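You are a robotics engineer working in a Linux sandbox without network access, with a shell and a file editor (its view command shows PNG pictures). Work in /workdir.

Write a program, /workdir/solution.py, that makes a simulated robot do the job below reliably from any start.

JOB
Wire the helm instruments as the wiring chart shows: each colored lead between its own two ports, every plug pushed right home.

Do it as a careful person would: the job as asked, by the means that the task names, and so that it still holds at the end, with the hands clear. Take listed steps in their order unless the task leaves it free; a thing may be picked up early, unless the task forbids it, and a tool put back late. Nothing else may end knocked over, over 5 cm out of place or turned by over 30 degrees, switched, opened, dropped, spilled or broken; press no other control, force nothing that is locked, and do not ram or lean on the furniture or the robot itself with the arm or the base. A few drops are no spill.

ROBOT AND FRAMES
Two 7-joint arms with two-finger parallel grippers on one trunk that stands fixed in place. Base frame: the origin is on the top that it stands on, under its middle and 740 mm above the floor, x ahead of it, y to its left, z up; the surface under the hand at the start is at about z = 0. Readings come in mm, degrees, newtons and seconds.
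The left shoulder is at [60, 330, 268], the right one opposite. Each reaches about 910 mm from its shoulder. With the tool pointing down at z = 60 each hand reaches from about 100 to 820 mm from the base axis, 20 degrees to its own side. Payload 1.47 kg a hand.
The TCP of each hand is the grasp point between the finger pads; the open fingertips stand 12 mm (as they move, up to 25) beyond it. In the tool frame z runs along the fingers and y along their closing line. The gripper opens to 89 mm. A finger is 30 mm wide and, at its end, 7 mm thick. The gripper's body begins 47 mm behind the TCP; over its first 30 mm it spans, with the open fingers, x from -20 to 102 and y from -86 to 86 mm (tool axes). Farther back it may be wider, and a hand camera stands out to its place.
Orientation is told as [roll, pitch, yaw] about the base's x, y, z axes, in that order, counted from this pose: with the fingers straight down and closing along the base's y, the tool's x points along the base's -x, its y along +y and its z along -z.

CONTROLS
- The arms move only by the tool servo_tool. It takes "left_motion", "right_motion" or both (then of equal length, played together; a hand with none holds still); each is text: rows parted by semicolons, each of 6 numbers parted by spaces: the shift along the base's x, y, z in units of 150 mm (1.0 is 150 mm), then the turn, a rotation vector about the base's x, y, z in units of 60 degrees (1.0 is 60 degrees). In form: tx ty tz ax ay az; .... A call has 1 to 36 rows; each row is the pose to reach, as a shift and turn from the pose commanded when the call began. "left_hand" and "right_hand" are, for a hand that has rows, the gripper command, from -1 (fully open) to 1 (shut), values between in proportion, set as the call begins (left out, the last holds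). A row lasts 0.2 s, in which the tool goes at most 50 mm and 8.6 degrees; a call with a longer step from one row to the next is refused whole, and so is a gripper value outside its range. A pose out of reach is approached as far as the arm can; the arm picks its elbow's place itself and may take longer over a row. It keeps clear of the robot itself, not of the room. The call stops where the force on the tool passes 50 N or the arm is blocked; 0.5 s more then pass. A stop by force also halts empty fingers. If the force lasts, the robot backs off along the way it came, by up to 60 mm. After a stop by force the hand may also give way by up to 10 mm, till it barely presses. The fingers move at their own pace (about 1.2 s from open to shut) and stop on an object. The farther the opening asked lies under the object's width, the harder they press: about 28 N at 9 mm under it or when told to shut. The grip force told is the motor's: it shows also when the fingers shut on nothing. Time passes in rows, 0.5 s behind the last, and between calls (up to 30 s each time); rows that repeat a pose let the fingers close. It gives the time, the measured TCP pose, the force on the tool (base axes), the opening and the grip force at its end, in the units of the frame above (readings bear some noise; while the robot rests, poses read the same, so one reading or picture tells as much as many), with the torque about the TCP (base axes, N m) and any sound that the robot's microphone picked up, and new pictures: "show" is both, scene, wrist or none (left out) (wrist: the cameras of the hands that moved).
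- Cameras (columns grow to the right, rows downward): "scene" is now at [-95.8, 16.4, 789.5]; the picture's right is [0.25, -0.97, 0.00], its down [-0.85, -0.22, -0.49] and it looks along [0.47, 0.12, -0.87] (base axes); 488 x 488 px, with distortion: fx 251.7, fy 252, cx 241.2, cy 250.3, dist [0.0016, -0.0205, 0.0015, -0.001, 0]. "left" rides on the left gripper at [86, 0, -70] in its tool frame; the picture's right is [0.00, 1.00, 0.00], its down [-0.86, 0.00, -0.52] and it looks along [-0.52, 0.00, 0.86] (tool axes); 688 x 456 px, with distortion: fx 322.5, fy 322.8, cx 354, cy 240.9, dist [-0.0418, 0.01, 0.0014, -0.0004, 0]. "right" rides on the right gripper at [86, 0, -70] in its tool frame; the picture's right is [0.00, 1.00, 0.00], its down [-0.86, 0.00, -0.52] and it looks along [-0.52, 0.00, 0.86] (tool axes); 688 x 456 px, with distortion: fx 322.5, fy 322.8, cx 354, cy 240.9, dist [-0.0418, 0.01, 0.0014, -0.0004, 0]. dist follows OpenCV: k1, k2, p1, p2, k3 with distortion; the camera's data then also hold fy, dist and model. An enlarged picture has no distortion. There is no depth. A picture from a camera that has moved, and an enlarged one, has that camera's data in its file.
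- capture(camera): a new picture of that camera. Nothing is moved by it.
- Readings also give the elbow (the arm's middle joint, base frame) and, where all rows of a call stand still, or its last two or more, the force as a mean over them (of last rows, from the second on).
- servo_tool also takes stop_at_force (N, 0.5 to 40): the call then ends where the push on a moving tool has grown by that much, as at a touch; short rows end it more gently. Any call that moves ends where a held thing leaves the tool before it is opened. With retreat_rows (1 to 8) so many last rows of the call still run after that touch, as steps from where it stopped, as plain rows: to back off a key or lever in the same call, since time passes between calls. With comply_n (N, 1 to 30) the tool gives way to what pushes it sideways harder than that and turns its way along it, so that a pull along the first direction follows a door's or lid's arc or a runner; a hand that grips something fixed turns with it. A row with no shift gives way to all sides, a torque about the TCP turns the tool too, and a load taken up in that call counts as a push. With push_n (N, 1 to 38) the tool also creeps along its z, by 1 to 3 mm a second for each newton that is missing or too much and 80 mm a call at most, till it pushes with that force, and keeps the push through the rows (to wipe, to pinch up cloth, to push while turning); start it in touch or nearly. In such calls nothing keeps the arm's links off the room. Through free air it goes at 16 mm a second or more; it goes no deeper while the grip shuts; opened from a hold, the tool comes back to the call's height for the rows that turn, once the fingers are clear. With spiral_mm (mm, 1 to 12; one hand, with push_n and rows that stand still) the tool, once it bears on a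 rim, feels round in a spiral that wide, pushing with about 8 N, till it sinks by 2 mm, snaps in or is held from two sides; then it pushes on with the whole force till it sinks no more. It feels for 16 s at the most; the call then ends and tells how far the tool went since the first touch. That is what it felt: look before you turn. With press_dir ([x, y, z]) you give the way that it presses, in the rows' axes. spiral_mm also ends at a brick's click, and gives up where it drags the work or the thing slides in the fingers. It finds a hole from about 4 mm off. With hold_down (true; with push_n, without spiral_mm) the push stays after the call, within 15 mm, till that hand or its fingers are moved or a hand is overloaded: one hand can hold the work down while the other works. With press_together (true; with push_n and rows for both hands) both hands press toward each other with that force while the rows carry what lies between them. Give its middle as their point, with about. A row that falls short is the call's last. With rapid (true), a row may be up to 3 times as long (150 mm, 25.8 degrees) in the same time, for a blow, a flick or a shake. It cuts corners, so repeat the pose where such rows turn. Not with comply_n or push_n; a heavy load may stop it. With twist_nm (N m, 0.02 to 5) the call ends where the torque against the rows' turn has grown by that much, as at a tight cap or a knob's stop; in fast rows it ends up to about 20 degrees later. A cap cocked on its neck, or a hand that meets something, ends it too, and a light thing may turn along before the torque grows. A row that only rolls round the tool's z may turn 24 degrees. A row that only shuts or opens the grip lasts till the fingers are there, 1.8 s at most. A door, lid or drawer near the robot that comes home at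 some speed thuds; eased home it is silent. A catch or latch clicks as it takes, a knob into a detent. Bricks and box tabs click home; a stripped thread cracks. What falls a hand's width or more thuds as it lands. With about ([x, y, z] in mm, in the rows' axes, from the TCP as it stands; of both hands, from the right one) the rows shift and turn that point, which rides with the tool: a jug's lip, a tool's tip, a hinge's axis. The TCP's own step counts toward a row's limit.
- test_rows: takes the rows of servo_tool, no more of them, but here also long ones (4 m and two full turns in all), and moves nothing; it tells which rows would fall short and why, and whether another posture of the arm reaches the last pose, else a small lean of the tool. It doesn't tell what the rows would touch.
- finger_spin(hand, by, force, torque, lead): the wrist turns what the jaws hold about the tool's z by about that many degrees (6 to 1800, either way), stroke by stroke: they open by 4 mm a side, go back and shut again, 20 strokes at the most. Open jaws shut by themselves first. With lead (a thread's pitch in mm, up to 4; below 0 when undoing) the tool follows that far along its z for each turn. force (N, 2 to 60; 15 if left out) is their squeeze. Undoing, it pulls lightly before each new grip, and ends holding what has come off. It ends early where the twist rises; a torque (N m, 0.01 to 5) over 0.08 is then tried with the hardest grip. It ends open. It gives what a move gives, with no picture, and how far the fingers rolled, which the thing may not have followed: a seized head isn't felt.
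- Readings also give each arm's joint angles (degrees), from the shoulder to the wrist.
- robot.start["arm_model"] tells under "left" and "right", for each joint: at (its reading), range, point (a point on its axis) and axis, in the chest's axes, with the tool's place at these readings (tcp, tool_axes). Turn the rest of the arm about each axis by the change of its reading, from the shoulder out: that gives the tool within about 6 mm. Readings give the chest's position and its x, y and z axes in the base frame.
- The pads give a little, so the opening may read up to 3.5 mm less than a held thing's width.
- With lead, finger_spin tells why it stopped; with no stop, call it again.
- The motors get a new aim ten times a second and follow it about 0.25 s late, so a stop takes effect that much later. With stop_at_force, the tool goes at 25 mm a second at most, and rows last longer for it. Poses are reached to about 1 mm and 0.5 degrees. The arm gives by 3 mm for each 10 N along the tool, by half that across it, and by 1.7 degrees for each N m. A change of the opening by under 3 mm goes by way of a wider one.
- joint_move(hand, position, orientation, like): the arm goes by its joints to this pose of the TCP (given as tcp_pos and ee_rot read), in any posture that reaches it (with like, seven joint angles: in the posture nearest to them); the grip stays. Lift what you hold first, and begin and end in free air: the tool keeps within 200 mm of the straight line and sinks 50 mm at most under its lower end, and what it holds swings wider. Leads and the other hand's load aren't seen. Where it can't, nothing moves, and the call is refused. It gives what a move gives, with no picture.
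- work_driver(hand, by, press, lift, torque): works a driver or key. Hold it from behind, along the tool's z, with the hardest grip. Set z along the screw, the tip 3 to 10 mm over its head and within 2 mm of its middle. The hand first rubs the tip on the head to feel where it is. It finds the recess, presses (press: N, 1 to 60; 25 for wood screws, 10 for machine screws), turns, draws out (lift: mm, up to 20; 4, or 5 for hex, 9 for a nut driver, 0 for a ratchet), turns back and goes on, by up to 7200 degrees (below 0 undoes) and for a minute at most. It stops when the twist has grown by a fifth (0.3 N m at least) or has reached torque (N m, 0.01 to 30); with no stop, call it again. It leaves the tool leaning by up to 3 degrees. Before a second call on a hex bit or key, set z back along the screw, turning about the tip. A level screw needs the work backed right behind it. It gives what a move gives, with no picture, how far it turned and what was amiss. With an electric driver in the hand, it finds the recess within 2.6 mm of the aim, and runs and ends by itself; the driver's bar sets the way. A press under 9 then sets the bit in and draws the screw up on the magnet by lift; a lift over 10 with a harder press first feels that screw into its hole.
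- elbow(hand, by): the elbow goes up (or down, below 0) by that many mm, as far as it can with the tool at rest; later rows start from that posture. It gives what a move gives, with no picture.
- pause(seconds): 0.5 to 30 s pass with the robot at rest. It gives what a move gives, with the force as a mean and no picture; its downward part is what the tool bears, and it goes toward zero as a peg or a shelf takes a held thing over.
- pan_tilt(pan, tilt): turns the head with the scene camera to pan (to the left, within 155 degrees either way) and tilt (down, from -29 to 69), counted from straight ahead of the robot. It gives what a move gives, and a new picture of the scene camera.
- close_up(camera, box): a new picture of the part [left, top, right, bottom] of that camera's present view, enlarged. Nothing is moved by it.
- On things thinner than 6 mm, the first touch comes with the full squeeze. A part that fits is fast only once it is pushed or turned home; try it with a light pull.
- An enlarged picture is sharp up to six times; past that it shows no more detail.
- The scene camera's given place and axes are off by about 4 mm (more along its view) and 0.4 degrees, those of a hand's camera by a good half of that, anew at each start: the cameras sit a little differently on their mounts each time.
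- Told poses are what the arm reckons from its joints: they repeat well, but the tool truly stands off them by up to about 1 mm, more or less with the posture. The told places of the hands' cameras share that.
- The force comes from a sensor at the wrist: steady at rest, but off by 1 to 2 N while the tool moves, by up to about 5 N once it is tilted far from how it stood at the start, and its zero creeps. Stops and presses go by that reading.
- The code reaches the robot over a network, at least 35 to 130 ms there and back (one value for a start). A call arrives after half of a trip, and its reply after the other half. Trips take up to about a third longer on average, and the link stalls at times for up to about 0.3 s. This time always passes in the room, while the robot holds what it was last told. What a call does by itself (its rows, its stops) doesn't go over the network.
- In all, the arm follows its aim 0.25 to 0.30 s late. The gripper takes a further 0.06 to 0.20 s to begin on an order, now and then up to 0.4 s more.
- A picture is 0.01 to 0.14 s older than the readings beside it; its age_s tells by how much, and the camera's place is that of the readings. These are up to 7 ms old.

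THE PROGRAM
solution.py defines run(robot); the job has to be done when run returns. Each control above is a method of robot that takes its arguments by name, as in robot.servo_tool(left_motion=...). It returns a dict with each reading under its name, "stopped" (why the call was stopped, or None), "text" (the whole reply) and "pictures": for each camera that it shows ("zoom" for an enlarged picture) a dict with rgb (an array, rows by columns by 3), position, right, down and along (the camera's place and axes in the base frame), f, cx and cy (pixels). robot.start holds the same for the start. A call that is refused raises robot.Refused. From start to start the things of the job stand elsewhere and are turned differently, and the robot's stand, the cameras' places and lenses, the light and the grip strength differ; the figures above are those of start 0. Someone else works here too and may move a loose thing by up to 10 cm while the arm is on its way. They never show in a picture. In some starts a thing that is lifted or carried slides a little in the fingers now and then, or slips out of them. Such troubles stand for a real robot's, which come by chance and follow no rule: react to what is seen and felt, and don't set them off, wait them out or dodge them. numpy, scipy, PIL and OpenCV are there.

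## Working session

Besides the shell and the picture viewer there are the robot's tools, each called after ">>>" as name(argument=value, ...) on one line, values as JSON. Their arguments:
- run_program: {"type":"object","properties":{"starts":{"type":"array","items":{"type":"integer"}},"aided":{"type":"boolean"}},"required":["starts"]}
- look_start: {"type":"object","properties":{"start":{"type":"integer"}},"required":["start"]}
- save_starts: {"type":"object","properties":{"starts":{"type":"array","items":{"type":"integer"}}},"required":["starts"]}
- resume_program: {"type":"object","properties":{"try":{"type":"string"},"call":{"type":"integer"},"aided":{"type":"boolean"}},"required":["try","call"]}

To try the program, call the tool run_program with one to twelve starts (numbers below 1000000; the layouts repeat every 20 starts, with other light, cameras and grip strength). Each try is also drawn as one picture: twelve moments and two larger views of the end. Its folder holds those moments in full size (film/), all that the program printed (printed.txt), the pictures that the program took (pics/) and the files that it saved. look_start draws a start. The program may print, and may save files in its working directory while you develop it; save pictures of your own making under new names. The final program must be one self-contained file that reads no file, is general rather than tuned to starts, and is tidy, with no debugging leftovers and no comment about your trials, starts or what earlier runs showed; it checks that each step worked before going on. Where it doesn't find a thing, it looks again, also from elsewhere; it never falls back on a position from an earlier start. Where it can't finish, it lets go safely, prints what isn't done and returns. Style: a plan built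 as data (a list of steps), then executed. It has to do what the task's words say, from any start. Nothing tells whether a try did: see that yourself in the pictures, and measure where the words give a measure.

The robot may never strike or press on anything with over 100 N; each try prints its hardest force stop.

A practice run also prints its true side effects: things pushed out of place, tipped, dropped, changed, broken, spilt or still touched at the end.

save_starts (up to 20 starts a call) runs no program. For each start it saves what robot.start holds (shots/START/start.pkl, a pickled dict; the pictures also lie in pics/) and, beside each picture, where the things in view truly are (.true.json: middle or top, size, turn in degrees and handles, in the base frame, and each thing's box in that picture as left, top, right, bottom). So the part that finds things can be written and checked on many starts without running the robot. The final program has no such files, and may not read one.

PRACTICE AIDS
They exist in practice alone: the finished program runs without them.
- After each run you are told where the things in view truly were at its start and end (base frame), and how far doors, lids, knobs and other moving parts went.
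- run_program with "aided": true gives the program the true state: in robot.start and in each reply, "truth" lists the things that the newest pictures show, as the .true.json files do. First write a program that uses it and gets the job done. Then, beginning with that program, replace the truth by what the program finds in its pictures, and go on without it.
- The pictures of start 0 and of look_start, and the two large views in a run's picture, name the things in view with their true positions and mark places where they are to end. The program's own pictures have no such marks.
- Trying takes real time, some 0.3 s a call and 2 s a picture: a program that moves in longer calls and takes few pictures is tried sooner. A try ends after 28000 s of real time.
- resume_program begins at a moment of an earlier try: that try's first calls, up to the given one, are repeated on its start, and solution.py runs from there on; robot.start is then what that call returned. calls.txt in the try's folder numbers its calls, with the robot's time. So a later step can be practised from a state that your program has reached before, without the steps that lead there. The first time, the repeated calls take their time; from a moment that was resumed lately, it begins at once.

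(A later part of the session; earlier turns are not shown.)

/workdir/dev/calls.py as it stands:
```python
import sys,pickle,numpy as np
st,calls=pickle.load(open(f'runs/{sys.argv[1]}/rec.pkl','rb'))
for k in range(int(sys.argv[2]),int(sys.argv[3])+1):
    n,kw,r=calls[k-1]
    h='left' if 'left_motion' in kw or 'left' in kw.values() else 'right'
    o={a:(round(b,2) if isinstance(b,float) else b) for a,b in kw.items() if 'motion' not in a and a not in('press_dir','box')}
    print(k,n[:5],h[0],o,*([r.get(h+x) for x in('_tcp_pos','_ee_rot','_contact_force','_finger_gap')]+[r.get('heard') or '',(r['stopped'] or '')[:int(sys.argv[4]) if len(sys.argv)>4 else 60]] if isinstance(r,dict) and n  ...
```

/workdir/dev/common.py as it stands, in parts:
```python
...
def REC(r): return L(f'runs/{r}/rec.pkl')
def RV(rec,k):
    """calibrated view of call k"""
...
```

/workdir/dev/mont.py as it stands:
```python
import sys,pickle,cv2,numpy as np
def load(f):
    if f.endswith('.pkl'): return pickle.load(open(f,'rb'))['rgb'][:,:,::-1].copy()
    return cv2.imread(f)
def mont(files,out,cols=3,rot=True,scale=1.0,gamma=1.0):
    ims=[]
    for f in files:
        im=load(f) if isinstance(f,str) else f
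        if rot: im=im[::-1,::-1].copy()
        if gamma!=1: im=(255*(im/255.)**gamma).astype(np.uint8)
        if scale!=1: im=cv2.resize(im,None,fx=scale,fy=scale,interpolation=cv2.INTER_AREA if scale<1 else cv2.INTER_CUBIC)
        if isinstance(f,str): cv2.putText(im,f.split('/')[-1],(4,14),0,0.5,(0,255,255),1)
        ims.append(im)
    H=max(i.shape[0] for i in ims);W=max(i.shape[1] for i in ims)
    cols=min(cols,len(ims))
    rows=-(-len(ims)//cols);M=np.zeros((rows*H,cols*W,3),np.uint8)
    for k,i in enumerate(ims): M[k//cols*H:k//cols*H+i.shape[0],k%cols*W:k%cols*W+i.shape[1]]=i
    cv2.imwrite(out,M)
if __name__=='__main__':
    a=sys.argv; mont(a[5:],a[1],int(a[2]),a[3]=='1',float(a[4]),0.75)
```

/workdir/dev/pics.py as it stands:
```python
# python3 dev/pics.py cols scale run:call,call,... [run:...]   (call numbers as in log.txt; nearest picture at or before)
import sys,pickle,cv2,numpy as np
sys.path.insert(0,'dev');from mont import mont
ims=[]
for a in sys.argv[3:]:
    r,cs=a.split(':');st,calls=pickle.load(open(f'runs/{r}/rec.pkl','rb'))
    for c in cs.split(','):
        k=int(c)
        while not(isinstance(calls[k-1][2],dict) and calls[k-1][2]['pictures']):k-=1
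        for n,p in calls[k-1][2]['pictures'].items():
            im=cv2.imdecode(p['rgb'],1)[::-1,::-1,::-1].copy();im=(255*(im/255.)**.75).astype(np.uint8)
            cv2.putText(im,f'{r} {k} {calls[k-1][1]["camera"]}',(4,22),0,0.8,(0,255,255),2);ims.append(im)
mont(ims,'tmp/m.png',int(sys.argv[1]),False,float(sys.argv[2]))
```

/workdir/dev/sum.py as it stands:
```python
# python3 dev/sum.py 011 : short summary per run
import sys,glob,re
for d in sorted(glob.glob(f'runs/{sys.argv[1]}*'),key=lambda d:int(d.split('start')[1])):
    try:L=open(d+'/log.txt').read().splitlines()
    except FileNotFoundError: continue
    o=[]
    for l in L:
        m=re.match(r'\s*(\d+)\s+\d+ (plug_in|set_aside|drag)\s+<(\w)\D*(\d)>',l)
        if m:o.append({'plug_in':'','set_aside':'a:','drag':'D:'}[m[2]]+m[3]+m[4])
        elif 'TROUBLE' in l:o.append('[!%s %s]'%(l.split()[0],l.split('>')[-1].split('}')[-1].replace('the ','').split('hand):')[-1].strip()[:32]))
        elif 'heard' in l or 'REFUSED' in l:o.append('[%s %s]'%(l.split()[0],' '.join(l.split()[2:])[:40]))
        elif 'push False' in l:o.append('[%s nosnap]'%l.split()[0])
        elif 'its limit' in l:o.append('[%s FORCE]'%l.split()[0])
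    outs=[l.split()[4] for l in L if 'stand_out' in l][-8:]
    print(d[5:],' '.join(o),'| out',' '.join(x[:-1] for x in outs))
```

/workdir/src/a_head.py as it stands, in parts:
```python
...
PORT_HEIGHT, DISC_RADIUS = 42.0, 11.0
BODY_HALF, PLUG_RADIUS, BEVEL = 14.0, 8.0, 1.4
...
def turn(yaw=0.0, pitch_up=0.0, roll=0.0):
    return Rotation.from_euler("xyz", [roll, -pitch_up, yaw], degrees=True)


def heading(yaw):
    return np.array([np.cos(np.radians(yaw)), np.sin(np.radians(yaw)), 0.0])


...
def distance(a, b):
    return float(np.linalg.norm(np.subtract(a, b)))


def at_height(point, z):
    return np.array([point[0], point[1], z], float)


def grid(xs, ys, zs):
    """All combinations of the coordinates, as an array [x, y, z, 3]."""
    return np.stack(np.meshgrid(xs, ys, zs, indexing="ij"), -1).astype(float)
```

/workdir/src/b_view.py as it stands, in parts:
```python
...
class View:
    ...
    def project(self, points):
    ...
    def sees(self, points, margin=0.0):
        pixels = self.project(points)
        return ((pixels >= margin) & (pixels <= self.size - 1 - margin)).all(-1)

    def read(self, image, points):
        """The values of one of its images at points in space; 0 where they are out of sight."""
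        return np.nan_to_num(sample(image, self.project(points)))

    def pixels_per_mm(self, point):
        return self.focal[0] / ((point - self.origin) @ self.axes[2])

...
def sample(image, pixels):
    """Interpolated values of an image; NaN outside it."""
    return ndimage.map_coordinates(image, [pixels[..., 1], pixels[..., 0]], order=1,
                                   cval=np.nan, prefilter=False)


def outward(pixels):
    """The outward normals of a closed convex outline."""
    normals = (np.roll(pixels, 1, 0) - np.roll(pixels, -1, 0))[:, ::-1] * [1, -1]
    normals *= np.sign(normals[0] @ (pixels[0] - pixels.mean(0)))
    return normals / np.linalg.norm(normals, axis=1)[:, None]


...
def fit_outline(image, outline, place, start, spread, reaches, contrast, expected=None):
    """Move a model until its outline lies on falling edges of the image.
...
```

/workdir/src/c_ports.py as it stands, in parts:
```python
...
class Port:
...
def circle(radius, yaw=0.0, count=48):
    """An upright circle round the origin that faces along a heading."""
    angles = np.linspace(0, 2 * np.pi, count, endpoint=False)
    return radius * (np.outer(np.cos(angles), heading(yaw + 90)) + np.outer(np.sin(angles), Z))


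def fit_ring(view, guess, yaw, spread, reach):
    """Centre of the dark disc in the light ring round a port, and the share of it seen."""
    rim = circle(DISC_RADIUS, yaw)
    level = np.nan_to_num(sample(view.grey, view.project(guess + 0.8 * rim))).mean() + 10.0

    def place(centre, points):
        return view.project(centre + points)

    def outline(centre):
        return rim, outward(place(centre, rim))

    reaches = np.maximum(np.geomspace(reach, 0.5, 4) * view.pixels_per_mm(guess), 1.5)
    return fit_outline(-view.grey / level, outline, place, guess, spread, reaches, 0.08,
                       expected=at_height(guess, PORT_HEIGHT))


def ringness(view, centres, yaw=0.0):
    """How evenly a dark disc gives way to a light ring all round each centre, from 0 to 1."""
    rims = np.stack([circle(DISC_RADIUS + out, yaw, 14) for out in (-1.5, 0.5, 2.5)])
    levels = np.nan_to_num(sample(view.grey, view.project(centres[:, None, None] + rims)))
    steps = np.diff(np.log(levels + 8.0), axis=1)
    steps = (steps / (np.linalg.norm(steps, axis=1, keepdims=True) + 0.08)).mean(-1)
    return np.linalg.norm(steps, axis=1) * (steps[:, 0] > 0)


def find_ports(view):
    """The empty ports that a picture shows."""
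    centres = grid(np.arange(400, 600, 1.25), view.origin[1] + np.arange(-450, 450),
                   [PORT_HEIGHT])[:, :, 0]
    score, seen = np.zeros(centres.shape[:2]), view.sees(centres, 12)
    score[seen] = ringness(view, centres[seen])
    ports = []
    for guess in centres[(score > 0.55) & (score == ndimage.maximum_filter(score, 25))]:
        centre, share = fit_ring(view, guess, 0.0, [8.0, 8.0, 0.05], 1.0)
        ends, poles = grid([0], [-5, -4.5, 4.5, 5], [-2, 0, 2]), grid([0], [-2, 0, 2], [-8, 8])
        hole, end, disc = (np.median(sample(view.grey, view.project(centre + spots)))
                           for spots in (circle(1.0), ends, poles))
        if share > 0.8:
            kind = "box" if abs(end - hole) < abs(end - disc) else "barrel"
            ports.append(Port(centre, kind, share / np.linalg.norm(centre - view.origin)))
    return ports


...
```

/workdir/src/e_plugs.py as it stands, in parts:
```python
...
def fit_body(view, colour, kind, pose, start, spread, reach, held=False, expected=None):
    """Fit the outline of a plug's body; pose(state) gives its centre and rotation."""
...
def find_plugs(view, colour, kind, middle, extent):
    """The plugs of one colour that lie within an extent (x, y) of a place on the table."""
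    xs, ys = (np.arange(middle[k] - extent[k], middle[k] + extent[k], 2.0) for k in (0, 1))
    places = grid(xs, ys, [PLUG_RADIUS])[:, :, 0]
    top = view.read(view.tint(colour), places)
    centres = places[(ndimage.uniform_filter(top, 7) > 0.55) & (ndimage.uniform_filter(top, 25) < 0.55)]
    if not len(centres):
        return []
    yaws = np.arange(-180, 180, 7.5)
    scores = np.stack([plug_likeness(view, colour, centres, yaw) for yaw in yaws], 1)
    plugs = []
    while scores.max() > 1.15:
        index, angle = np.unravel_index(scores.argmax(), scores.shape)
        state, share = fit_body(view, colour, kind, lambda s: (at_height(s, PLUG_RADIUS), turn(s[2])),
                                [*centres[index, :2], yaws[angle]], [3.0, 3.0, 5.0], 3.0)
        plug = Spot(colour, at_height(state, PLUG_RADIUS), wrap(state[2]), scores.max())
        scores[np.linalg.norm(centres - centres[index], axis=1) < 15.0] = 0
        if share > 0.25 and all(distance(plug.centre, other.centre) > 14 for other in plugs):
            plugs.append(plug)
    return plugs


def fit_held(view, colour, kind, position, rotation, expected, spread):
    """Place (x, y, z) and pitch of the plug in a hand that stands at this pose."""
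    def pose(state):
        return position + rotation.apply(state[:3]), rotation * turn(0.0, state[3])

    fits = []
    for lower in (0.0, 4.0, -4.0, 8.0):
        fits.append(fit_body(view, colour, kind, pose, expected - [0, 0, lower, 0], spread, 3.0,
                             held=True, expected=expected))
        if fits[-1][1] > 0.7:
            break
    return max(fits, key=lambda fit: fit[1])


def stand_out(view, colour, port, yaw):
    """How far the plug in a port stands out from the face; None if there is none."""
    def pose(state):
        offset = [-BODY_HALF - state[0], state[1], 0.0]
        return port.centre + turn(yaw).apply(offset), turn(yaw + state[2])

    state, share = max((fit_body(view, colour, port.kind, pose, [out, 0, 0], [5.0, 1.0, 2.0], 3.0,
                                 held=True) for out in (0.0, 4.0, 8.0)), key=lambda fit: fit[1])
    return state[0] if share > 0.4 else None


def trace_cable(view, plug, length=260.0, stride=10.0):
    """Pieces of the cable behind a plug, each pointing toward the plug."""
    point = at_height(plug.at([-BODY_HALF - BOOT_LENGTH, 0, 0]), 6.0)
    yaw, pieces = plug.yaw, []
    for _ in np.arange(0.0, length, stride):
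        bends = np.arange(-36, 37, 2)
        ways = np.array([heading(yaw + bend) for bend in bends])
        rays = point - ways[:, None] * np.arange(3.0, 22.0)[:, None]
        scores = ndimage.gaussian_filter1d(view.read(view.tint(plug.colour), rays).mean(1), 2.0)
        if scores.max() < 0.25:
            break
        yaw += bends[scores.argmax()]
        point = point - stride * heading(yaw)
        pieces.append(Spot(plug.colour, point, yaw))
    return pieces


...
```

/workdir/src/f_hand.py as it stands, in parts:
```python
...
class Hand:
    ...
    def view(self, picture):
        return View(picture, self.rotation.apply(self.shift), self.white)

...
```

>>> run_program(starts=[0,1,2,4,5,6,7,9], aided=true)

```text
start 0: the program ran to its end; ended at 449 s after 316 calls; force stops 0; side effects: none; picture: runs/012_start0/film.png
truly, at the start (base frame, mm): blue lead middle [275.0, 235.0, 3.0]; blue plug middle [393.0, 302.0, 8.0], turned -88.0 degrees; blue plug middle [399.0, 178.0, 8.0], turned -88.0 degrees; green lead middle [292.0, 455.0, 3.0]; green plug middle [415.0, 514.0, 8.0], turned -91.0 degrees; green plug middle [412.0, 390.0, 8.0], turned -91.0 degrees; red lead middle [178.0, -161.0, 3.0]; red plug middle [303.0, -111.0, 8.0], turned -95.0 degrees; red plug middle [291.0, -234.0, 8.0], turned -95.0 degrees; yellow lead middle [292.0, 10.0, 3.0]; yellow plug middle [418.0, 58.0, 8.0], turned -96.0 degrees; yellow plug middle [404.0, -65.0, 8.0], turned -96.0 degrees
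truly, at the end (base frame, mm): blue lead middle [360.0, 313.0, 21.0]; blue plug middle [467.0, 435.0, 42.0], turned -90.0 degrees; blue plug middle [467.0, 190.0, 42.0], turned -90.0 degrees; green lead middle [356.0, 190.0, 21.0]; green plug middle [467.0, 300.0, 42.0], turned -90.0 degrees; green plug middle [467.0, 80.0, 42.0], turned -90.0 degrees; red lead middle [352.0, -73.0, 21.0]; red plug middle [465.0, 20.0, 42.0], turned -90.0 degrees; red plug middle [465.0, -167.0, 42.0], turned -90.0 degrees; yellow lead middle [352.0, -155.0, 22.0]; yellow plug middle [465.0, -63.0, 42.0], turned -90.0 degrees; yellow plug middle [465.0, -245.0, 42.0], turned -90.0 degrees
t 449 cpu 36 troubles 0

start 1: the program ran to its end; ended at 496 s after 357 calls; force stops 0; side effects: none; picture: runs/012_start1/film.png
truly, at the start (base frame, mm): blue lead middle [272.0, 96.0, 3.0]; blue plug middle [404.0, 127.0, 8.0], turned -104.0 degrees; blue plug middle [375.0, 7.0, 8.0], turned -104.0 degrees; green lead middle [290.0, 386.0, 3.0]; green plug middle [424.0, 408.0, 8.0], turned -108.0 degrees; green plug middle [387.0, 290.0, 8.0], turned -108.0 degrees; red lead middle [288.0, -175.0, 3.0]; red plug middle [403.0, -106.0, 8.0], turned -86.0 degrees; red plug middle [411.0, -229.0, 8.0], turned -86.0 degrees; yellow lead middle [242.0, -102.0, 5.0]; yellow plug middle [368.0, -56.0, 8.0], turned -97.0 degrees; yellow plug middle [353.0, -178.0, 8.0], turned -98.0 degrees; wiring chart middle [693.0, 379.0, 186.0], turned -91.0 degrees
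truly, at the end (base frame, mm): blue lead middle [360.0, 213.0, 20.0]; blue plug middle [467.0, 335.0, 42.0], turned -90.0 degrees; blue plug middle [467.0, 90.0, 42.0], turned -90.0 degrees; green lead middle [356.0, 90.0, 21.0]; green plug middle [467.0, 200.0, 42.0], turned -90.0 degrees; green plug middle [467.0, -20.0, 42.0], turned -90.0 degrees; red lead middle [352.0, -173.0, 21.0]; red plug middle [465.0, -80.0, 42.0], turned -90.0 degrees; red plug middle [465.0, -267.0, 42.0], turned -90.0 degrees; yellow lead middle [352.0, -254.0, 20.0]; yellow plug middle [465.0, -163.0, 42.0], turned -90.0 degrees; yellow plug middle [465.0, -345.0, 42.0], turned -90.0 degrees
t 496 cpu 49 troubles 1

start 2: the program ran to its end; ended at 423 s after 301 calls; force stops 0; side effects: none; picture: runs/012_start2/film.png
truly, at the start (base frame, mm): blue lead middle [244.0, 79.0, 5.0]; blue plug middle [363.0, 145.0, 8.0], turned -87.0 degrees; blue plug middle [368.0, 21.0, 8.0], turned -88.0 degrees; green lead middle [281.0, 107.0, 3.0]; green plug middle [393.0, 181.0, 8.0], turned -85.0 degrees; green plug middle [410.0, 58.0, 8.0], turned -84.0 degrees; red lead middle [258.0, -270.0, 3.0]; red plug middle [390.0, -254.0, 8.0], turned -109.0 degrees; red plug middle [350.0, -370.0, 8.0], turned -111.0 degrees; yellow lead middle [268.0, -143.0, 3.0]; yellow plug middle [362.0, -54.0, 8.0], turned -74.0 degrees; yellow plug middle [404.0, -168.0, 8.0], turned -75.0 degrees
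truly, at the end (base frame, mm): blue lead middle [360.0, 163.0, 21.0]; blue plug middle [467.0, 285.0, 42.0], turned -90.0 degrees; blue plug middle [467.0, 40.0, 43.0], turned -90.0 degrees; green lead middle [356.0, 40.0, 21.0]; green plug middle [467.0, 150.0, 42.0], turned -90.0 degrees; green plug middle [467.0, -70.0, 42.0], turned -90.0 degrees; red lead middle [353.0, -222.0, 21.0]; red plug middle [465.0, -130.0, 42.0], turned -90.0 degrees; red plug middle [465.0, -317.0, 42.0], turned -90.0 degrees; yellow lead middle [352.0, -305.0, 22.0]; yellow plug middle [465.0, -213.0, 42.0], turned -90.0 degrees; yellow plug middle [465.0, -395.0, 42.0], turned -90.0 degrees; wiring chart middle [675.0, 340.0, 186.0], turned -86.0 degrees
t 423 cpu 37 troubles 0

start 4: the program ran to its end; ended at 601 s after 410 calls; force stops 0; side effects: none; picture: runs/012_start4/film.png
truly, at the start (base frame, mm): blue lead middle [284.0, 150.0, 3.0]; blue plug middle [396.0, 228.0, 8.0], turned -82.0 degrees; blue plug middle [412.0, 105.0, 8.0], turned -82.0 degrees; green lead middle [298.0, 424.0, 3.0]; green plug middle [413.0, 497.0, 8.0], turned -85.0 degrees; green plug middle [424.0, 373.0, 8.0], turned -85.0 degrees; red lead middle [258.0, -172.0, 3.0]; red plug middle [391.0, -150.0, 8.0], turned -108.0 degrees; red plug middle [352.0, -268.0, 8.0], turned -108.0 degrees; yellow lead middle [205.0, 34.0, 4.0]; yellow plug middle [320.0, 104.0, 8.0], turned -86.0 degrees; yellow plug middle [327.0, -20.0, 8.0], turned -86.0 degrees; wiring chart middle [699.0, 459.0, 186.0], turned -89.0 degrees
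truly, at the end (base frame, mm): blue lead middle [360.0, 310.0, 20.0]; blue plug middle [467.0, 435.0, 42.0], turned -89.0 degrees; blue plug middle [467.0, 190.0, 42.0], turned -90.0 degrees; green lead middle [356.0, 190.0, 21.0]; green plug middle [467.0, 300.0, 42.0], turned -90.0 degrees; green plug middle [467.0, 80.0, 42.0], turned -90.0 degrees; red lead middle [352.0, -74.0, 21.0]; red plug middle [465.0, 20.0, 42.0], turned -90.0 degrees; red plug middle [465.0, -167.0, 42.0], turned -90.0 degrees; yellow lead middle [354.0, -142.0, 21.0]; yellow plug middle [465.0, -63.0, 42.0], turned -90.0 degrees; yellow plug middle [465.0, -245.0, 42.0], turned -90.0 degrees
t 601 cpu 41 troubles 0

start 5: the program ran to its end; ended at 494 s after 363 calls; force stops 0; side effects: none; picture: runs/012_start5/film.png
truly, at the start (base frame, mm): blue lead middle [261.0, 47.0, 3.0]; blue plug middle [368.0, 130.0, 8.0], turned -79.0 degrees; blue plug middle [391.0, 8.0, 8.0], turned -79.0 degrees; green lead middle [226.0, 240.0, 3.0]; green plug middle [341.0, 311.0, 8.0], turned -85.0 degrees; green plug middle [351.0, 188.0, 8.0], turned -85.0 degrees; red lead middle [237.0, -339.0, 3.0]; red plug middle [354.0, -273.0, 8.0], turned -88.0 degrees; red plug middle [358.0, -397.0, 8.0], turned -88.0 degrees; yellow lead middle [233.0, -90.0, 3.0]; yellow plug middle [356.0, -37.0, 8.0], turned -94.0 degrees; yellow plug middle [347.0, -161.0, 8.0], turned -94.0 degrees
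truly, at the end (base frame, mm): blue lead middle [360.0, 213.0, 20.0]; blue plug middle [467.0, 335.0, 42.0], turned -90.0 degrees; blue plug middle [467.0, 90.0, 42.0], turned -90.0 degrees; green lead middle [356.0, 90.0, 21.0]; green plug middle [467.0, 200.0, 42.0], turned -90.0 degrees; green plug middle [467.0, -20.0, 42.0], turned -90.0 degrees; red lead middle [352.0, -174.0, 21.0]; red plug middle [465.0, -80.0, 42.0], turned -90.0 degrees; red plug middle [465.0, -267.0, 42.0], turned -90.0 degrees; yellow lead middle [352.0, -254.0, 21.0]; yellow plug middle [465.0, -163.0, 42.0], turned -90.0 degrees; yellow plug middle [465.0, -345.0, 42.0], turned -90.0 degrees; wiring chart middle [699.0, 312.0, 186.0], turned -90.0 degrees
t 494 cpu 43 troubles 1

start 6: the program ran to its end; ended at 530 s after 365 calls; force stops 0; side effects: none; picture: runs/012_start6/film.png
truly, at the start (base frame, mm): blue lead middle [240.0, 130.0, 3.0]; blue plug middle [332.0, 229.0, 8.0], turned -70.0 degrees; blue plug middle [375.0, 113.0, 8.0], turned -70.0 degrees; green lead middle [388.0, 216.0, 6.0]; green plug middle [477.0, 306.0, 8.0], turned -65.0 degrees; green plug middle [529.0, 194.0, 8.0], turned -65.0 degrees; red lead middle [206.0, -209.0, 3.0]; red plug middle [342.0, -189.0, 8.0], turned -105.0 degrees; red plug middle [298.0, -304.0, 8.0], turned -110.0 degrees; yellow lead middle [272.0, -84.0, 3.0]; yellow plug middle [371.0, 3.0, 8.0], turned -80.0 degrees; yellow plug middle [404.0, -117.0, 8.0], turned -74.0 degrees; wiring chart middle [689.0, 429.0, 186.0], turned -89.0 degrees
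truly, at the end (base frame, mm): blue lead middle [360.0, 263.0, 21.0]; blue plug middle [467.0, 385.0, 42.0], turned -90.0 degrees; blue plug middle [467.0, 140.0, 42.0], turned -90.0 degrees; green lead middle [357.0, 150.0, 19.0]; green plug middle [467.0, 250.0, 42.0], turned -90.0 degrees; green plug middle [467.0, 30.0, 42.0], turned -90.0 degrees; red lead middle [352.0, -122.0, 21.0]; red plug middle [465.0, -30.0, 42.0], turned -90.0 degrees; red plug middle [465.0, -217.0, 42.0], turned -90.0 degrees; yellow lead middle [352.0, -205.0, 21.0]; yellow plug middle [465.0, -113.0, 42.0], turned -90.0 degrees; yellow plug middle [465.0, -295.0, 42.0], turned -90.0 degrees
t 530 cpu 49 troubles 0

start 7: the program ran to its end; ended at 464 s after 320 calls; force stops 0; side effects: none; picture: runs/012_start7/film.png
truly, at the start (base frame, mm): blue lead middle [231.0, 53.0, 3.0]; blue plug middle [334.0, 152.0, 8.0], turned -72.0 degrees; blue plug middle [356.0, 32.0, 8.0], turned -69.0 degrees; green lead middle [212.0, 244.0, 3.0]; green plug middle [311.0, 337.0, 8.0], turned -74.0 degrees; green plug middle [346.0, 218.0, 8.0], turned -74.0 degrees; red lead middle [253.0, -303.0, 3.0]; red plug middle [358.0, -219.0, 8.0], turned -79.0 degrees; red plug middle [383.0, -341.0, 8.0], turned -79.0 degrees; yellow lead middle [204.0, -81.0, 3.0]; yellow plug middle [331.0, -35.0, 8.0], turned -93.0 degrees; yellow plug middle [316.0, -139.0, 8.0], turned -91.0 degrees
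truly, at the end (base frame, mm): blue lead middle [360.0, 213.0, 21.0]; blue plug middle [467.0, 335.0, 42.0], turned -90.0 degrees; blue plug middle [467.0, 90.0, 42.0], turned -90.0 degrees; green lead middle [356.0, 90.0, 21.0]; green plug middle [467.0, 200.0, 42.0], turned -90.0 degrees; green plug middle [467.0, -20.0, 42.0], turned -90.0 degrees; red lead middle [352.0, -172.0, 21.0]; red plug middle [465.0, -80.0, 42.0], turned -90.0 degrees; red plug middle [465.0, -267.0, 42.0], turned -90.0 degrees; yellow lead middle [352.0, -255.0, 21.0]; yellow plug middle [465.0, -163.0, 42.0], turned -90.0 degrees; yellow plug middle [465.0, -345.0, 42.0], turned -90.0 degrees; wiring chart middle [680.0, 357.0, 186.0], turned -92.0 degrees
t 464 cpu 35 troubles 0

start 9: the program ran to its end; ended at 438 s after 320 calls; force stops 0; side effects: none; picture: runs/012_start9/film.png
truly, at the start (base frame, mm): blue lead middle [279.0, 163.0, 3.0]; blue plug middle [391.0, 237.0, 8.0], turned -83.0 degrees; blue plug middle [408.0, 114.0, 8.0], turned -85.0 degrees; green lead middle [263.0, 424.0, 3.0]; green plug middle [375.0, 501.0, 8.0], turned -82.0 degrees; green plug middle [392.0, 378.0, 8.0], turned -82.0 degrees; red lead middle [222.0, -157.0, 3.0]; red plug middle [356.0, -146.0, 8.0], turned -113.0 degrees; red plug middle [308.0, -261.0, 8.0], turned -113.0 degrees; yellow lead middle [270.0, 173.0, 6.0]; yellow plug middle [417.0, 165.0, 8.0], turned -111.0 degrees; yellow plug middle [331.0, 65.0, 8.0], turned -119.0 degrees; wiring chart middle [690.0, 452.0, 186.0], turned -91.0 degrees
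truly, at the end (base frame, mm): blue lead middle [360.0, 313.0, 20.0]; blue plug middle [467.0, 435.0, 42.0], turned -90.0 degrees; blue plug middle [467.0, 190.0, 42.0], turned -90.0 degrees; green lead middle [356.0, 190.0, 21.0]; green plug middle [467.0, 300.0, 42.0], turned -90.0 degrees; green plug middle [467.0, 80.0, 42.0], turned -90.0 degrees; red lead middle [352.0, -74.0, 21.0]; red plug middle [465.0, 20.0, 42.0], turned -90.0 degrees; red plug middle [465.0, -167.0, 42.0], turned -90.0 degrees; yellow lead middle [352.0, -153.0, 21.0]; yellow plug middle [465.0, -63.0, 42.0], turned -90.0 degrees; yellow plug middle [465.0, -245.0, 42.0], turned -90.0 degrees
t 438 cpu 35 troubles 1
```

```bash
cd /workdir; python3 dev/sum.py 012
```

```text
012_start0 a:g4 b0 b2 a:y6 a:y9 r5 r8 y9 D:y9 y9 y6 g4 g1 D:g1 g1 | out -1.2 -0.5 -0.9 -0.1 -1.4 0.8 0.9 1.0
012_start1 a:g4 b0 b2 g4 g1 D:g1 g1 a:r8 D:r8 a:r8 y9 y6 [!241 plug does not sit right in finge] y6 r5 r8 D:r8 r8 | out 0.0 -0.4 -0.0 -0.1 0.7 0.3 -0.2 0.2
012_start2 a:y9 r5 r8 y9 y6 a:g4 a:g1 D:g1 b0 b2 g4 D:g4 g4 g1 | out 0.3 -0.2 0.1 -1.3 0.5 -1.1 -0.9 -1.5
012_start4 a:g4 a:g4 b0 b2 a:y9 r5 r8 y9 D:y9 y9 y6 D:y6 y6 D:y6 y6 g4 g1 D:g1 g1 [403 nosnap] | out -0.0 0.1 0.2 0.8 -0.2 0.5 3.1 0.9
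012_start5 a:y9 r5 r8 y9 D:y9 y9 y6 a:g1 a:g4 b0 b2 [!207 port cannot be seen] b2 g4 D:g4 g4 D:g4 g4 g1 | out 0.0 -0.6 -0.8 -0.0 -1.8 -1.3 -0.9 -0.8
012_start6 a:y9 a:y6 a:y9 r5 r8 y9 y6 a:g1 D:g1 a:b2 a:b0 D:b0 g4 a:g4 D:g4 g4 g1 b0 D:b0 b0 b2 | out -0.2 0.0 -0.1 -0.8 -0.3 -0.3 -0.2 -0.0
012_start7 a:g4 b0 b2 a:y9 r5 r8 y9 D:y9 y9 y6 g4 a:g4 D:g4 g4 D:g4 g4 g1 | out -0.8 -0.8 -0.9 -0.8 -1.0 -0.2 -0.3 0.0
012_start9 r5 r8 y9 y6 D:y6 y6 a:g4 b0 b2 g4 D:g4 [!228 neither plug nor its cable can b] g4 g1 D:g1 g1 | out -0.7 -0.3 -0.3 -0.5 -0.7 -0.7 -0.9 -1.1
```

```bash
cd /workdir
cp -r src tmp/src_012
python3 - <<'E' > tmp/args
import glob,re
out=[]
for d in sorted(glob.glob('/workdir/runs/012*')):
    L=open(d+'/log.txt').read().splitlines();c=[]
    for i,l in enumerate(L):
        if 'pick None' in l:
            j=max(k for k in range(i) if 'find_plugs' in L[k]);c.append(L[j].split()[0])
            import sys;print(d[-6:],L[j].split()[0],L[j].split()[3],'crowded' if 'crowded' in L[i-1] else L[i-1][:80],file=sys.stderr)
    if c:print(d.split('/')[-1]+':'+','.join(c))
E
python3 dev/pics.py 5 0.4 $(cat tmp/args)
```

```text
start0 156 (y(259,-75/-18)) crowded
start0 252 (g(297,359/73)) crowded
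start1 105 (g(310,271/48)) crowded
start1 151 (r(412,-230/3)) crowded
start1 296 (r(271,-256/-49)) crowded
start2 142 (g(379,174/2)) crowded
start2 212 (g(302,103/7)) crowded
start4 154 (y(245,-24/-52)) crowded
start4 204 (y(343,31/48)) crowded
start4 238 (y(305,2/68)) crowded
start4 341 (g(305,354/69)) crowded
start5 79 (y(240,-170/-18)) crowded
start5 242 (g(289,208/8)) crowded
start5 267 (g(239,201/10)) crowded
start6 197 (b(319,207/11)) crowded
start6 278 (b(231,140/3) crowded
start7 136 (y(240,-144/-6)) crowded
start7 224 (g(239,207/0)) crowded
start9 90 (y(354,117/66)) crowded
start9 192 (g(270,369/-12)) crowded
start9 260 (g(299,368/72)) crowded
```

View /workdir/tmp/m.png

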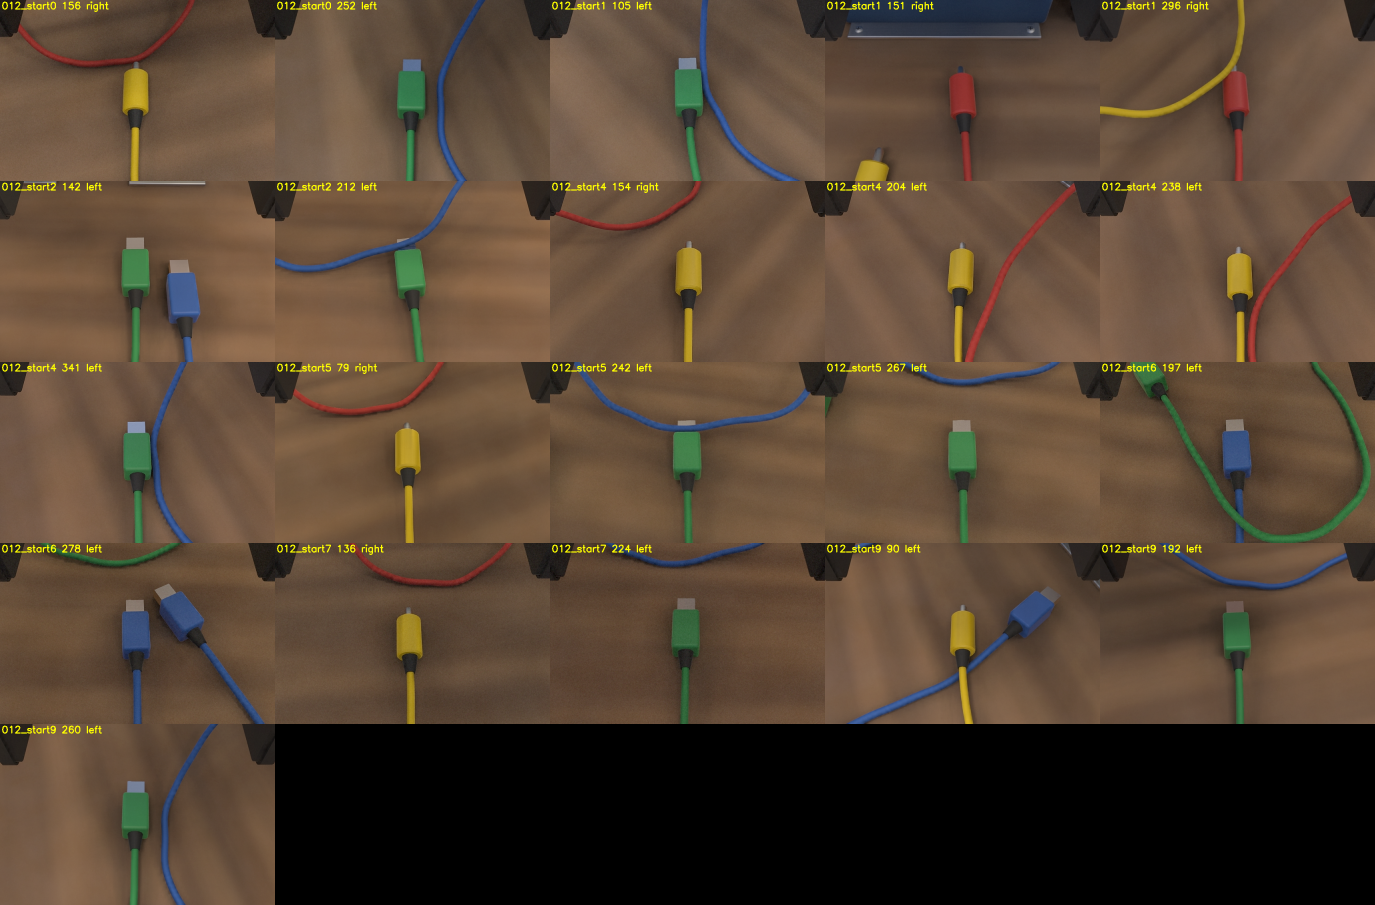

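```bash
cd /workdir && python3 dev/pics.py 4 0.5 012_start1:241,150,153 012_start5:207 012_start4:398,407 012_start9:228,226; grep -B4 TROUBLE runs/012_start{1,5,9}/log.txt | cut -d/ -f3- | cut -c8-200; grep -E 'yellow.*-6[23]|push' runs/012_start4/log.txt | tail -7| cut -c1-160; python3 - <<'E'
import glob,re,numpy as np
np.set_printoptions(precision=1,suppress=True)
E=[]
for d in sorted(glob.glob('runs/012*')):
    for l in open(d+'/log.txt'):
        if 'fit_held' in l and 'true' in l:
            v=np.array(re.findall(r'-?\d+\.?\d*',l.split('fit_held')[1]),float)
            f,q,e,t,tilt=v[:4],v[4],v[5:9],v[9:12],v[12]
            E.append([f[0]-t[0],f[2]-t[2],f[3]-(tilt-90)])
            if q<.65 or abs(t[2]-e[2])>1.5 or abs(tilt-90)>3 or abs(t[0]-e[0])>3.5: print(d[-6:],l.split()[0],f,q,'exp',e,'true',t,tilt,v[13:])
print(np.median(E,0),np.std(E,0))
E
```

```text
-232   329   choose_hand (right 52.61)
-234   332   find_plugs (y(364,-63/50))
-237   338   pick [  6.9   0.  -19.5   0. ] gaps [88.8, 15.6]
-241   343   fit_held ([  4.5   0.1 -19.1   6.9] 0.39) exp [  6.9   0.  -19.5   0. ] true [  4.8   0.3 -20.2] tilt 100 [16.0, 16.0, 48.0]
:241   343 TROUBLE plug_in  <yellow6> the plug does not sit right in the fingers

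-200   267   find_plugs (b(360,67/-49))
-203   274   pick [  7.8   0.  -19.3   0. ] gaps [88.8, 17.2]
-207   278   fit_held ([  8.2   0.1 -19.2  -0.3] 0.69) exp [  7.8   0.  -19.3   0. ] true [  9.2  -0.7 -19.4] tilt 90 [17.0, 16.0, 52.0]
-207   278   fit_ring ([484.6  91.1  42.1] 0.08) from [482.1  90.8  42. ]
:207   278 TROUBLE plug_in  <blue2> the port cannot be seen

-226   314   choose_hand (None None)
-227   314   test: left hand would fall short: row 2, 3 (row 2: joint 2, 4 at its end (1 is at the shoulder); short by 38.0 mm and 0.0 degrees; anoth
-228   314   test: left hand would fall short: row 2 (row 2: joint 2, 4 at its end (1 is at the shoulder); short by 34.0 mm and 0.0 degrees; another 
-228   314   choose_hand (None None)
:228   314 TROUBLE plug_in  <green4> neither the plug nor its cable can be reached
191   278   push True {'comply_n': 2.0} [ 459.7 -244.1   62.1] F [-19.9, 1.0, 1.3] gap 15.9
303   451   push True {'comply_n': 2.0} [460.1 -63.8  62.7] F [-20.7, 1.6, 2.6] gap 15.9
308   456   stand_out yellow 0.79 port [481.1 -63.4  42.1] true [465.0, -63.0, 42.0]
329   488   push True {'comply_n': 2.0} [459.5  79.5  62.3] F [-22.3, 2.4, 3.0] gap 17.3
372   551   push True {'comply_n': 2.0} [459.1 299.3  63.2] F [-21.6, 1.5, 3.3] gap 16.7
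390   572   stand_out yellow 0.85 port [481.1 -63.4  42.1] true [465.0, -63.0, 42.0]
403   592   push False {'comply_n': 2.0} [ 460.1 -244.7   64.3] F [-20.4, -0.7, 0.9] gap 15.9
start0 43 [  7.9   0.2 -19.5   0.2] 0.63 exp [  7.8   0.  -19.3   0. ] true [  7.4   0.3 -19.5] 90.0 [17. 16. 52.]
start0 63 [  7.7   0.1 -20.3  -0.2] 0.6 exp [  8.    0.  -19.8   0. ] true [  6.9  -0.1 -20. ] 90.0 [17. 16. 52.]
start1 241 [  4.5   0.1 -19.1   6.9] 0.39 exp [  6.9   0.  -19.5   0. ] true [  4.8   0.3 -20.2] 100.0 [16. 16. 48.]
start2 248 [  6.5  -0.1 -22.1   1.8] 0.94 exp [  8.2   0.  -20.2   0. ] true [  3.9  -0.3 -20.2] 90.0 [17. 16. 52.]
start7 266 [  8.3   0.4 -18.7  -0.7] 0.61 exp [  7.8   0.  -19.    0. ] true [  9.3   0.3 -19.2] 90.0 [17. 16. 52.]
[ 0.9 -0.3  0.6] [1.  0.6 0.8]
```

View /workdir/tmp/m.png

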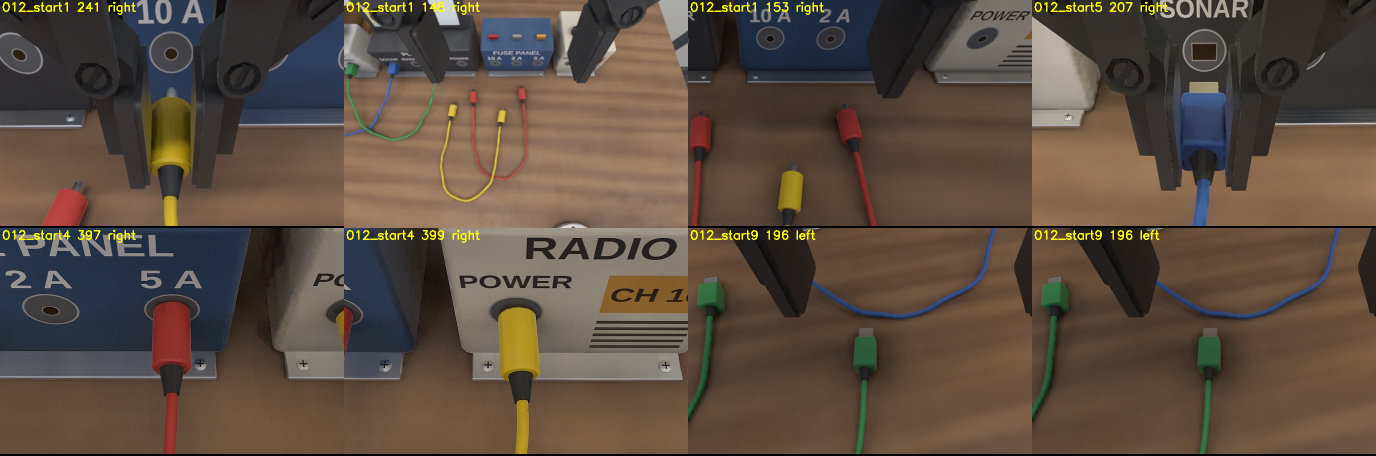

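```bash
cd /workdir && grep "test:" runs/012_start9/log.txt | cut -c12-150 | sort | uniq -c | sort -rn | head -4; python3 - <<'E'
s=open('src/c_ports.py').read()
a=s.index('def fit_ring');b=s.index('def ringness')
s=s[:a]+'''def fit_ring(view, guess, yaw, spread, reach, part=slice(None)):
    """Centre of the dark disc in the light ring round a port, and the share of it seen."""
    rim = circle(DISC_RADIUS, yaw)
    level = np.median(view.read(view.grey, guess + 0.8 * rim[part])) + 10.0

    def place(centre, points):
        return view.project(centre + points)

    def outline(centre):
        return rim[part], outward(place(centre, rim))[part]

    reaches = np.maximum(np.geomspace(reach, 0.5, 4) * view.pixels_per_mm(guess), 1.5)
    return fit_outline(-view.grey / level, outline, place, guess, spread, reaches, 0.08,
                       expected=at_height(guess, PORT_HEIGHT))


'''+s[b:]
s=s.replace("np.nan_to_num(sample(view.grey, view.project(centres[:, None, None] + rims)))","view.read(view.grey, centres[:, None, None] + rims)")
s=s.replace('''def find_ports(''','''def refind_port(view, port, yaw):
    """The centre of a known port in a close picture, and the share of its ring seen."""
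    steps = np.arange(-8.0, 8.1, 0.5)
    centres = at_height(port.centre, PORT_HEIGHT) + grid(steps, steps, [0]).reshape(-1, 3)
    return fit_ring(view, centres[ringness(view, centres, yaw).argmax()], yaw, [4.0, 4.0, 0.7], 1.2)


def find_ports(''')
open('src/c_ports.py','w').write(s)
s=open('src/e_plugs.py').read()
a=s.index('    fits = []');b=s.index('def trace_cable')
s=s[:a]+'''    fits = []
    for lower, pitch in product((0.0, 3.0, -3.0, 7.0), (0.0, 8.0, -8.0)):
        state, share = fit_body(view, colour, kind, pose, expected + [0, 0, -lower, pitch],
                                [1.5, 1.0, 2.0, 4.0], 3.0, held=True, expected=expected)
        if share > 0.8:
            return state, share
        fits.append((state, share))
    return max(fits, key=lambda fit: fit[1] - 0.02 * distance(fit[0], expected))


def stand_out(view, colour, port, yaw):
    """How far the plug in a port stands out from the face; None if there is none."""
    centre, share = max((fit_ring(view, port.centre + ahead * heading(yaw), yaw, [2.0, 1.0, 0.05], 0.8,
                                  part=slice(0, 25)) for ahead in (0.0, -1.5, 1.5)),
                        key=lambda fit: fit[1])
    if share < 0.6:
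        centre = port.centre

    def pose(state):
        return centre + turn(yaw).apply([-BODY_HALF - state[0], state[1], 0.0]), turn(yaw + state[2])

    state, share2 = max((fit_body(view, colour, port.kind, pose, [out, 0, 0], [5.0, 1.0, 2.0], 2.0,
                                 held=True) for out in (0.0, 2.0, -2.0, 5.0, 8.0, 11.0)),
                       key=lambda fit: fit[1])
    DBG.append((share, share2, *(centre-port.centre)[:1]))
    return state[0] if share2 > 0.4 else None


'''+s[b:]
s=s.replace("rotation, expected, spread):","rotation, expected):").replace("scores.max() > 1.15","scores.max() > 0.7")
open('src/e_plugs.py','w').write(s)
E
cat > dev/t_rec.py <<'E'
exec(open('dev/common.py').read())
import re
np.set_printoptions(precision=2)
K=dict(blue='box',green='box',red='barrel',yellow='barrel');DBG=[]
num=lambda t:np.array(re.findall(r'-?\d+\.?\d*',t),float)
O={c:[] for c in K};R=[];H={c:[] for c in K}
for d in sorted(glob.glob(f'runs/{sys.argv[1]}*')):
    rec=REC(d[5:])
    for l in open(d+'/log.txt'):
        w=l.split();k=int(w[0])
        if w[2]=='plug_in': col=re.search(r'<(\D+)',l)[1]
        if w[2]=='stand_out':
            o=stand_out(RV(rec,k),w[3],Port(num(l.split('port')[1])[:3],K[w[3]],0),0);O[w[3]].append([9 if o is None else o,*(DBG[-1] if DBG else [])])
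            if abs(O[w[3]][-1][0])>.9:print('out',d[5:],k,w[3],np.array(O[w[3]][-1]))
        if w[2]=='fit_ring':
            g=num(l.split('from')[1]);c,q=refind_port(RV(rec,k),Port(g,'',0),0);R.append([*(c-g),q])
        if w[2]=='fit_held' and 'true' in l:
            v=num(l.split('fit_held')[1]);V_=RV(rec,k);s,q=fit_held(V_,col,K[col],*V_.pose,v[5:9]);H[col].append([s[0]-v[9],s[2]-v[11],s[3]-v[12]+90,q])
for n,A in [*O.items(),('ring',R),*H.items()]:
    if len(A):print(n,np.mean(A,0),np.std(A,0),np.min(A,0),np.max(A,0))
E
python3 dev/t_rec.py 012
cat > dev/t_surv.py <<'E'
exec(open('dev/common.py').read())
K=dict(blue='box',green='box',red='barrel',yellow='barrel');T_=[];F=[]
for d in sorted(glob.glob(f'runs/{sys.argv[1]}*')):
    rec=REC(d[5:])
    for k,(n,kw,r) in list(enumerate(rec[1]))[17:]:
        if n!='capture' or k%3: continue
        v=RV(rec,k+1)
        for c in K:
            T=[np.array(t['centre']) for t in v.truth if t['name']==c+' plug']
            for p in find_plugs(v,c,K[c],v.origin,[360,450]):
                m=[distance(*v.project([p.centre,a])) for a in T]
                if m and min(m)<10:
                    a=T.pop(np.argmin(m))
                    if a[2]<20:
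                        T_.append(p.likeness)
                        if p.likeness<1.3:print('weak',d[5:],k+1,c,a,round(p.likeness,2),v.project(a))
                else: F.append((round(p.likeness,2),c,p.centre[:2].round().tolist(),d[-1:],k+1))
            for a in T:
                if a[2]<20 and v.sees(a,25):print('miss',d[5:],k+1,c,a,v.project(a))
print(len(T_),np.percentile(T_,[0,2,10,50]),len(F),sorted(F)[::-1][:8])
E
python3 dev/t_surv.py 012
```

```text
      3  test: right hand would fall short: row 1, 2, 3 (row 1: joint 1, 7 at its end (1 is at the shoulder); short by 301.0 mm and 81.0 degrees;
      2  test: right hand would fall short: row 1, 2, 3 (row 1: the arm would meet the other arm; short by 54.0 mm and 1.0 degrees; no clear post
      2  test: left hand would fall short: row 2, 3 (row 2: joint 2, 4 at its end (1 is at the shoulder); short by 36.0 mm and 0.0 degrees; no cl
      1  test: right hand would fall short: row 1, 2, 3 (row 1: the arm would meet the other arm; short by 56.0 mm and 1.0 degrees; no clear post
out 012_start4 399 yellow [ 2.78  1.    0.58 -0.34]
blue [-0.1   1.    0.71  0.26] [0.22 0.   0.1  0.41] [-0.74  1.    0.52 -0.63] [0.38 1.   0.93 1.11]
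green [-0.06  1.    0.87  0.33] [0.14 0.   0.08 0.3 ] [-0.34  1.    0.68 -0.23] [0.23 1.   1.   1.01]
red [0.13 1.   0.71 0.3 ] [0.23 0.01 0.06 0.6 ] [-0.25  0.92  0.66 -0.92] [0.76 1.   0.94 1.94]
yellow [0.09 1.   0.63 0.31] [0.58 0.   0.05 0.59] [-0.59  1.    0.51 -0.93] [2.78 1.   0.73 1.31]
ring [-1.02 -0.11  0.04  0.98] [1.42 0.78 0.09 0.06] [-4.9  -2.83 -0.16  0.67] [2.76 1.52 0.19 1.  ]
blue [ 0.93 -0.25  0.28  0.71] [0.92 0.51 0.57 0.08] [-1.05 -1.4  -0.6   0.6 ] [2.48 0.44 1.4  0.84]
green [ 1.55 -0.44  0.34  0.82] [1.   0.6  0.66 0.1 ] [-1.08 -1.93 -0.8   0.61] [2.64 0.59 1.96 0.95]
red [ 0.55 -0.36  1.3   0.86] [0.99 0.5  0.65 0.04] [-1.06 -1.15 -0.06  0.79] [2.19 0.55 2.5  0.93]
yellow [ 0.7  -0.2   0.86  0.85] [0.99 0.59 0.65 0.05] [-0.69 -1.82 -0.28  0.76] [2.66 0.62 2.25 0.92]
weak 012_start1 220 red [ 271. -255.    8.] 0.88 [245.9  65.2]
weak 012_start1 226 red [ 271. -255.    8.] 1.09 [112.9 144.8]
miss 012_start6 19 green [529. 194.   8.] [631.  342.9]
miss 012_start6 37 green [529. 194.   8.] [634.4 345. ]
miss 012_start6 91 green [529. 194.   8.] [630.4 344.9]
miss 012_start6 160 green [529. 194.   8.] [628.9 341.8]
252 [0.9 1.6 1.8 2. ] 283 [(np.float32(1.27), 'blue', [493.0, -62.0], '0', 271), (np.float32(1.25), 'blue', [491.0, -56.0], '0', 223), (np.float32(1.2), 'blue', [494.0, -55.0], '9', 133), (np.float32(1.19), 'blue', [493.0, -61.0], '0', 130), (np.float32(1.19), 'blue', [492.0, -61.0], '0', 88), (np.float32(1.18), 'blue', [491.0, -116.0], '9', 256), (np.float32(1.18), 'blue', [491.0, -118.0], '9', 133), (np.float32(1.17), 'blue', [492.0, -61.0], '0', 151)]
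```

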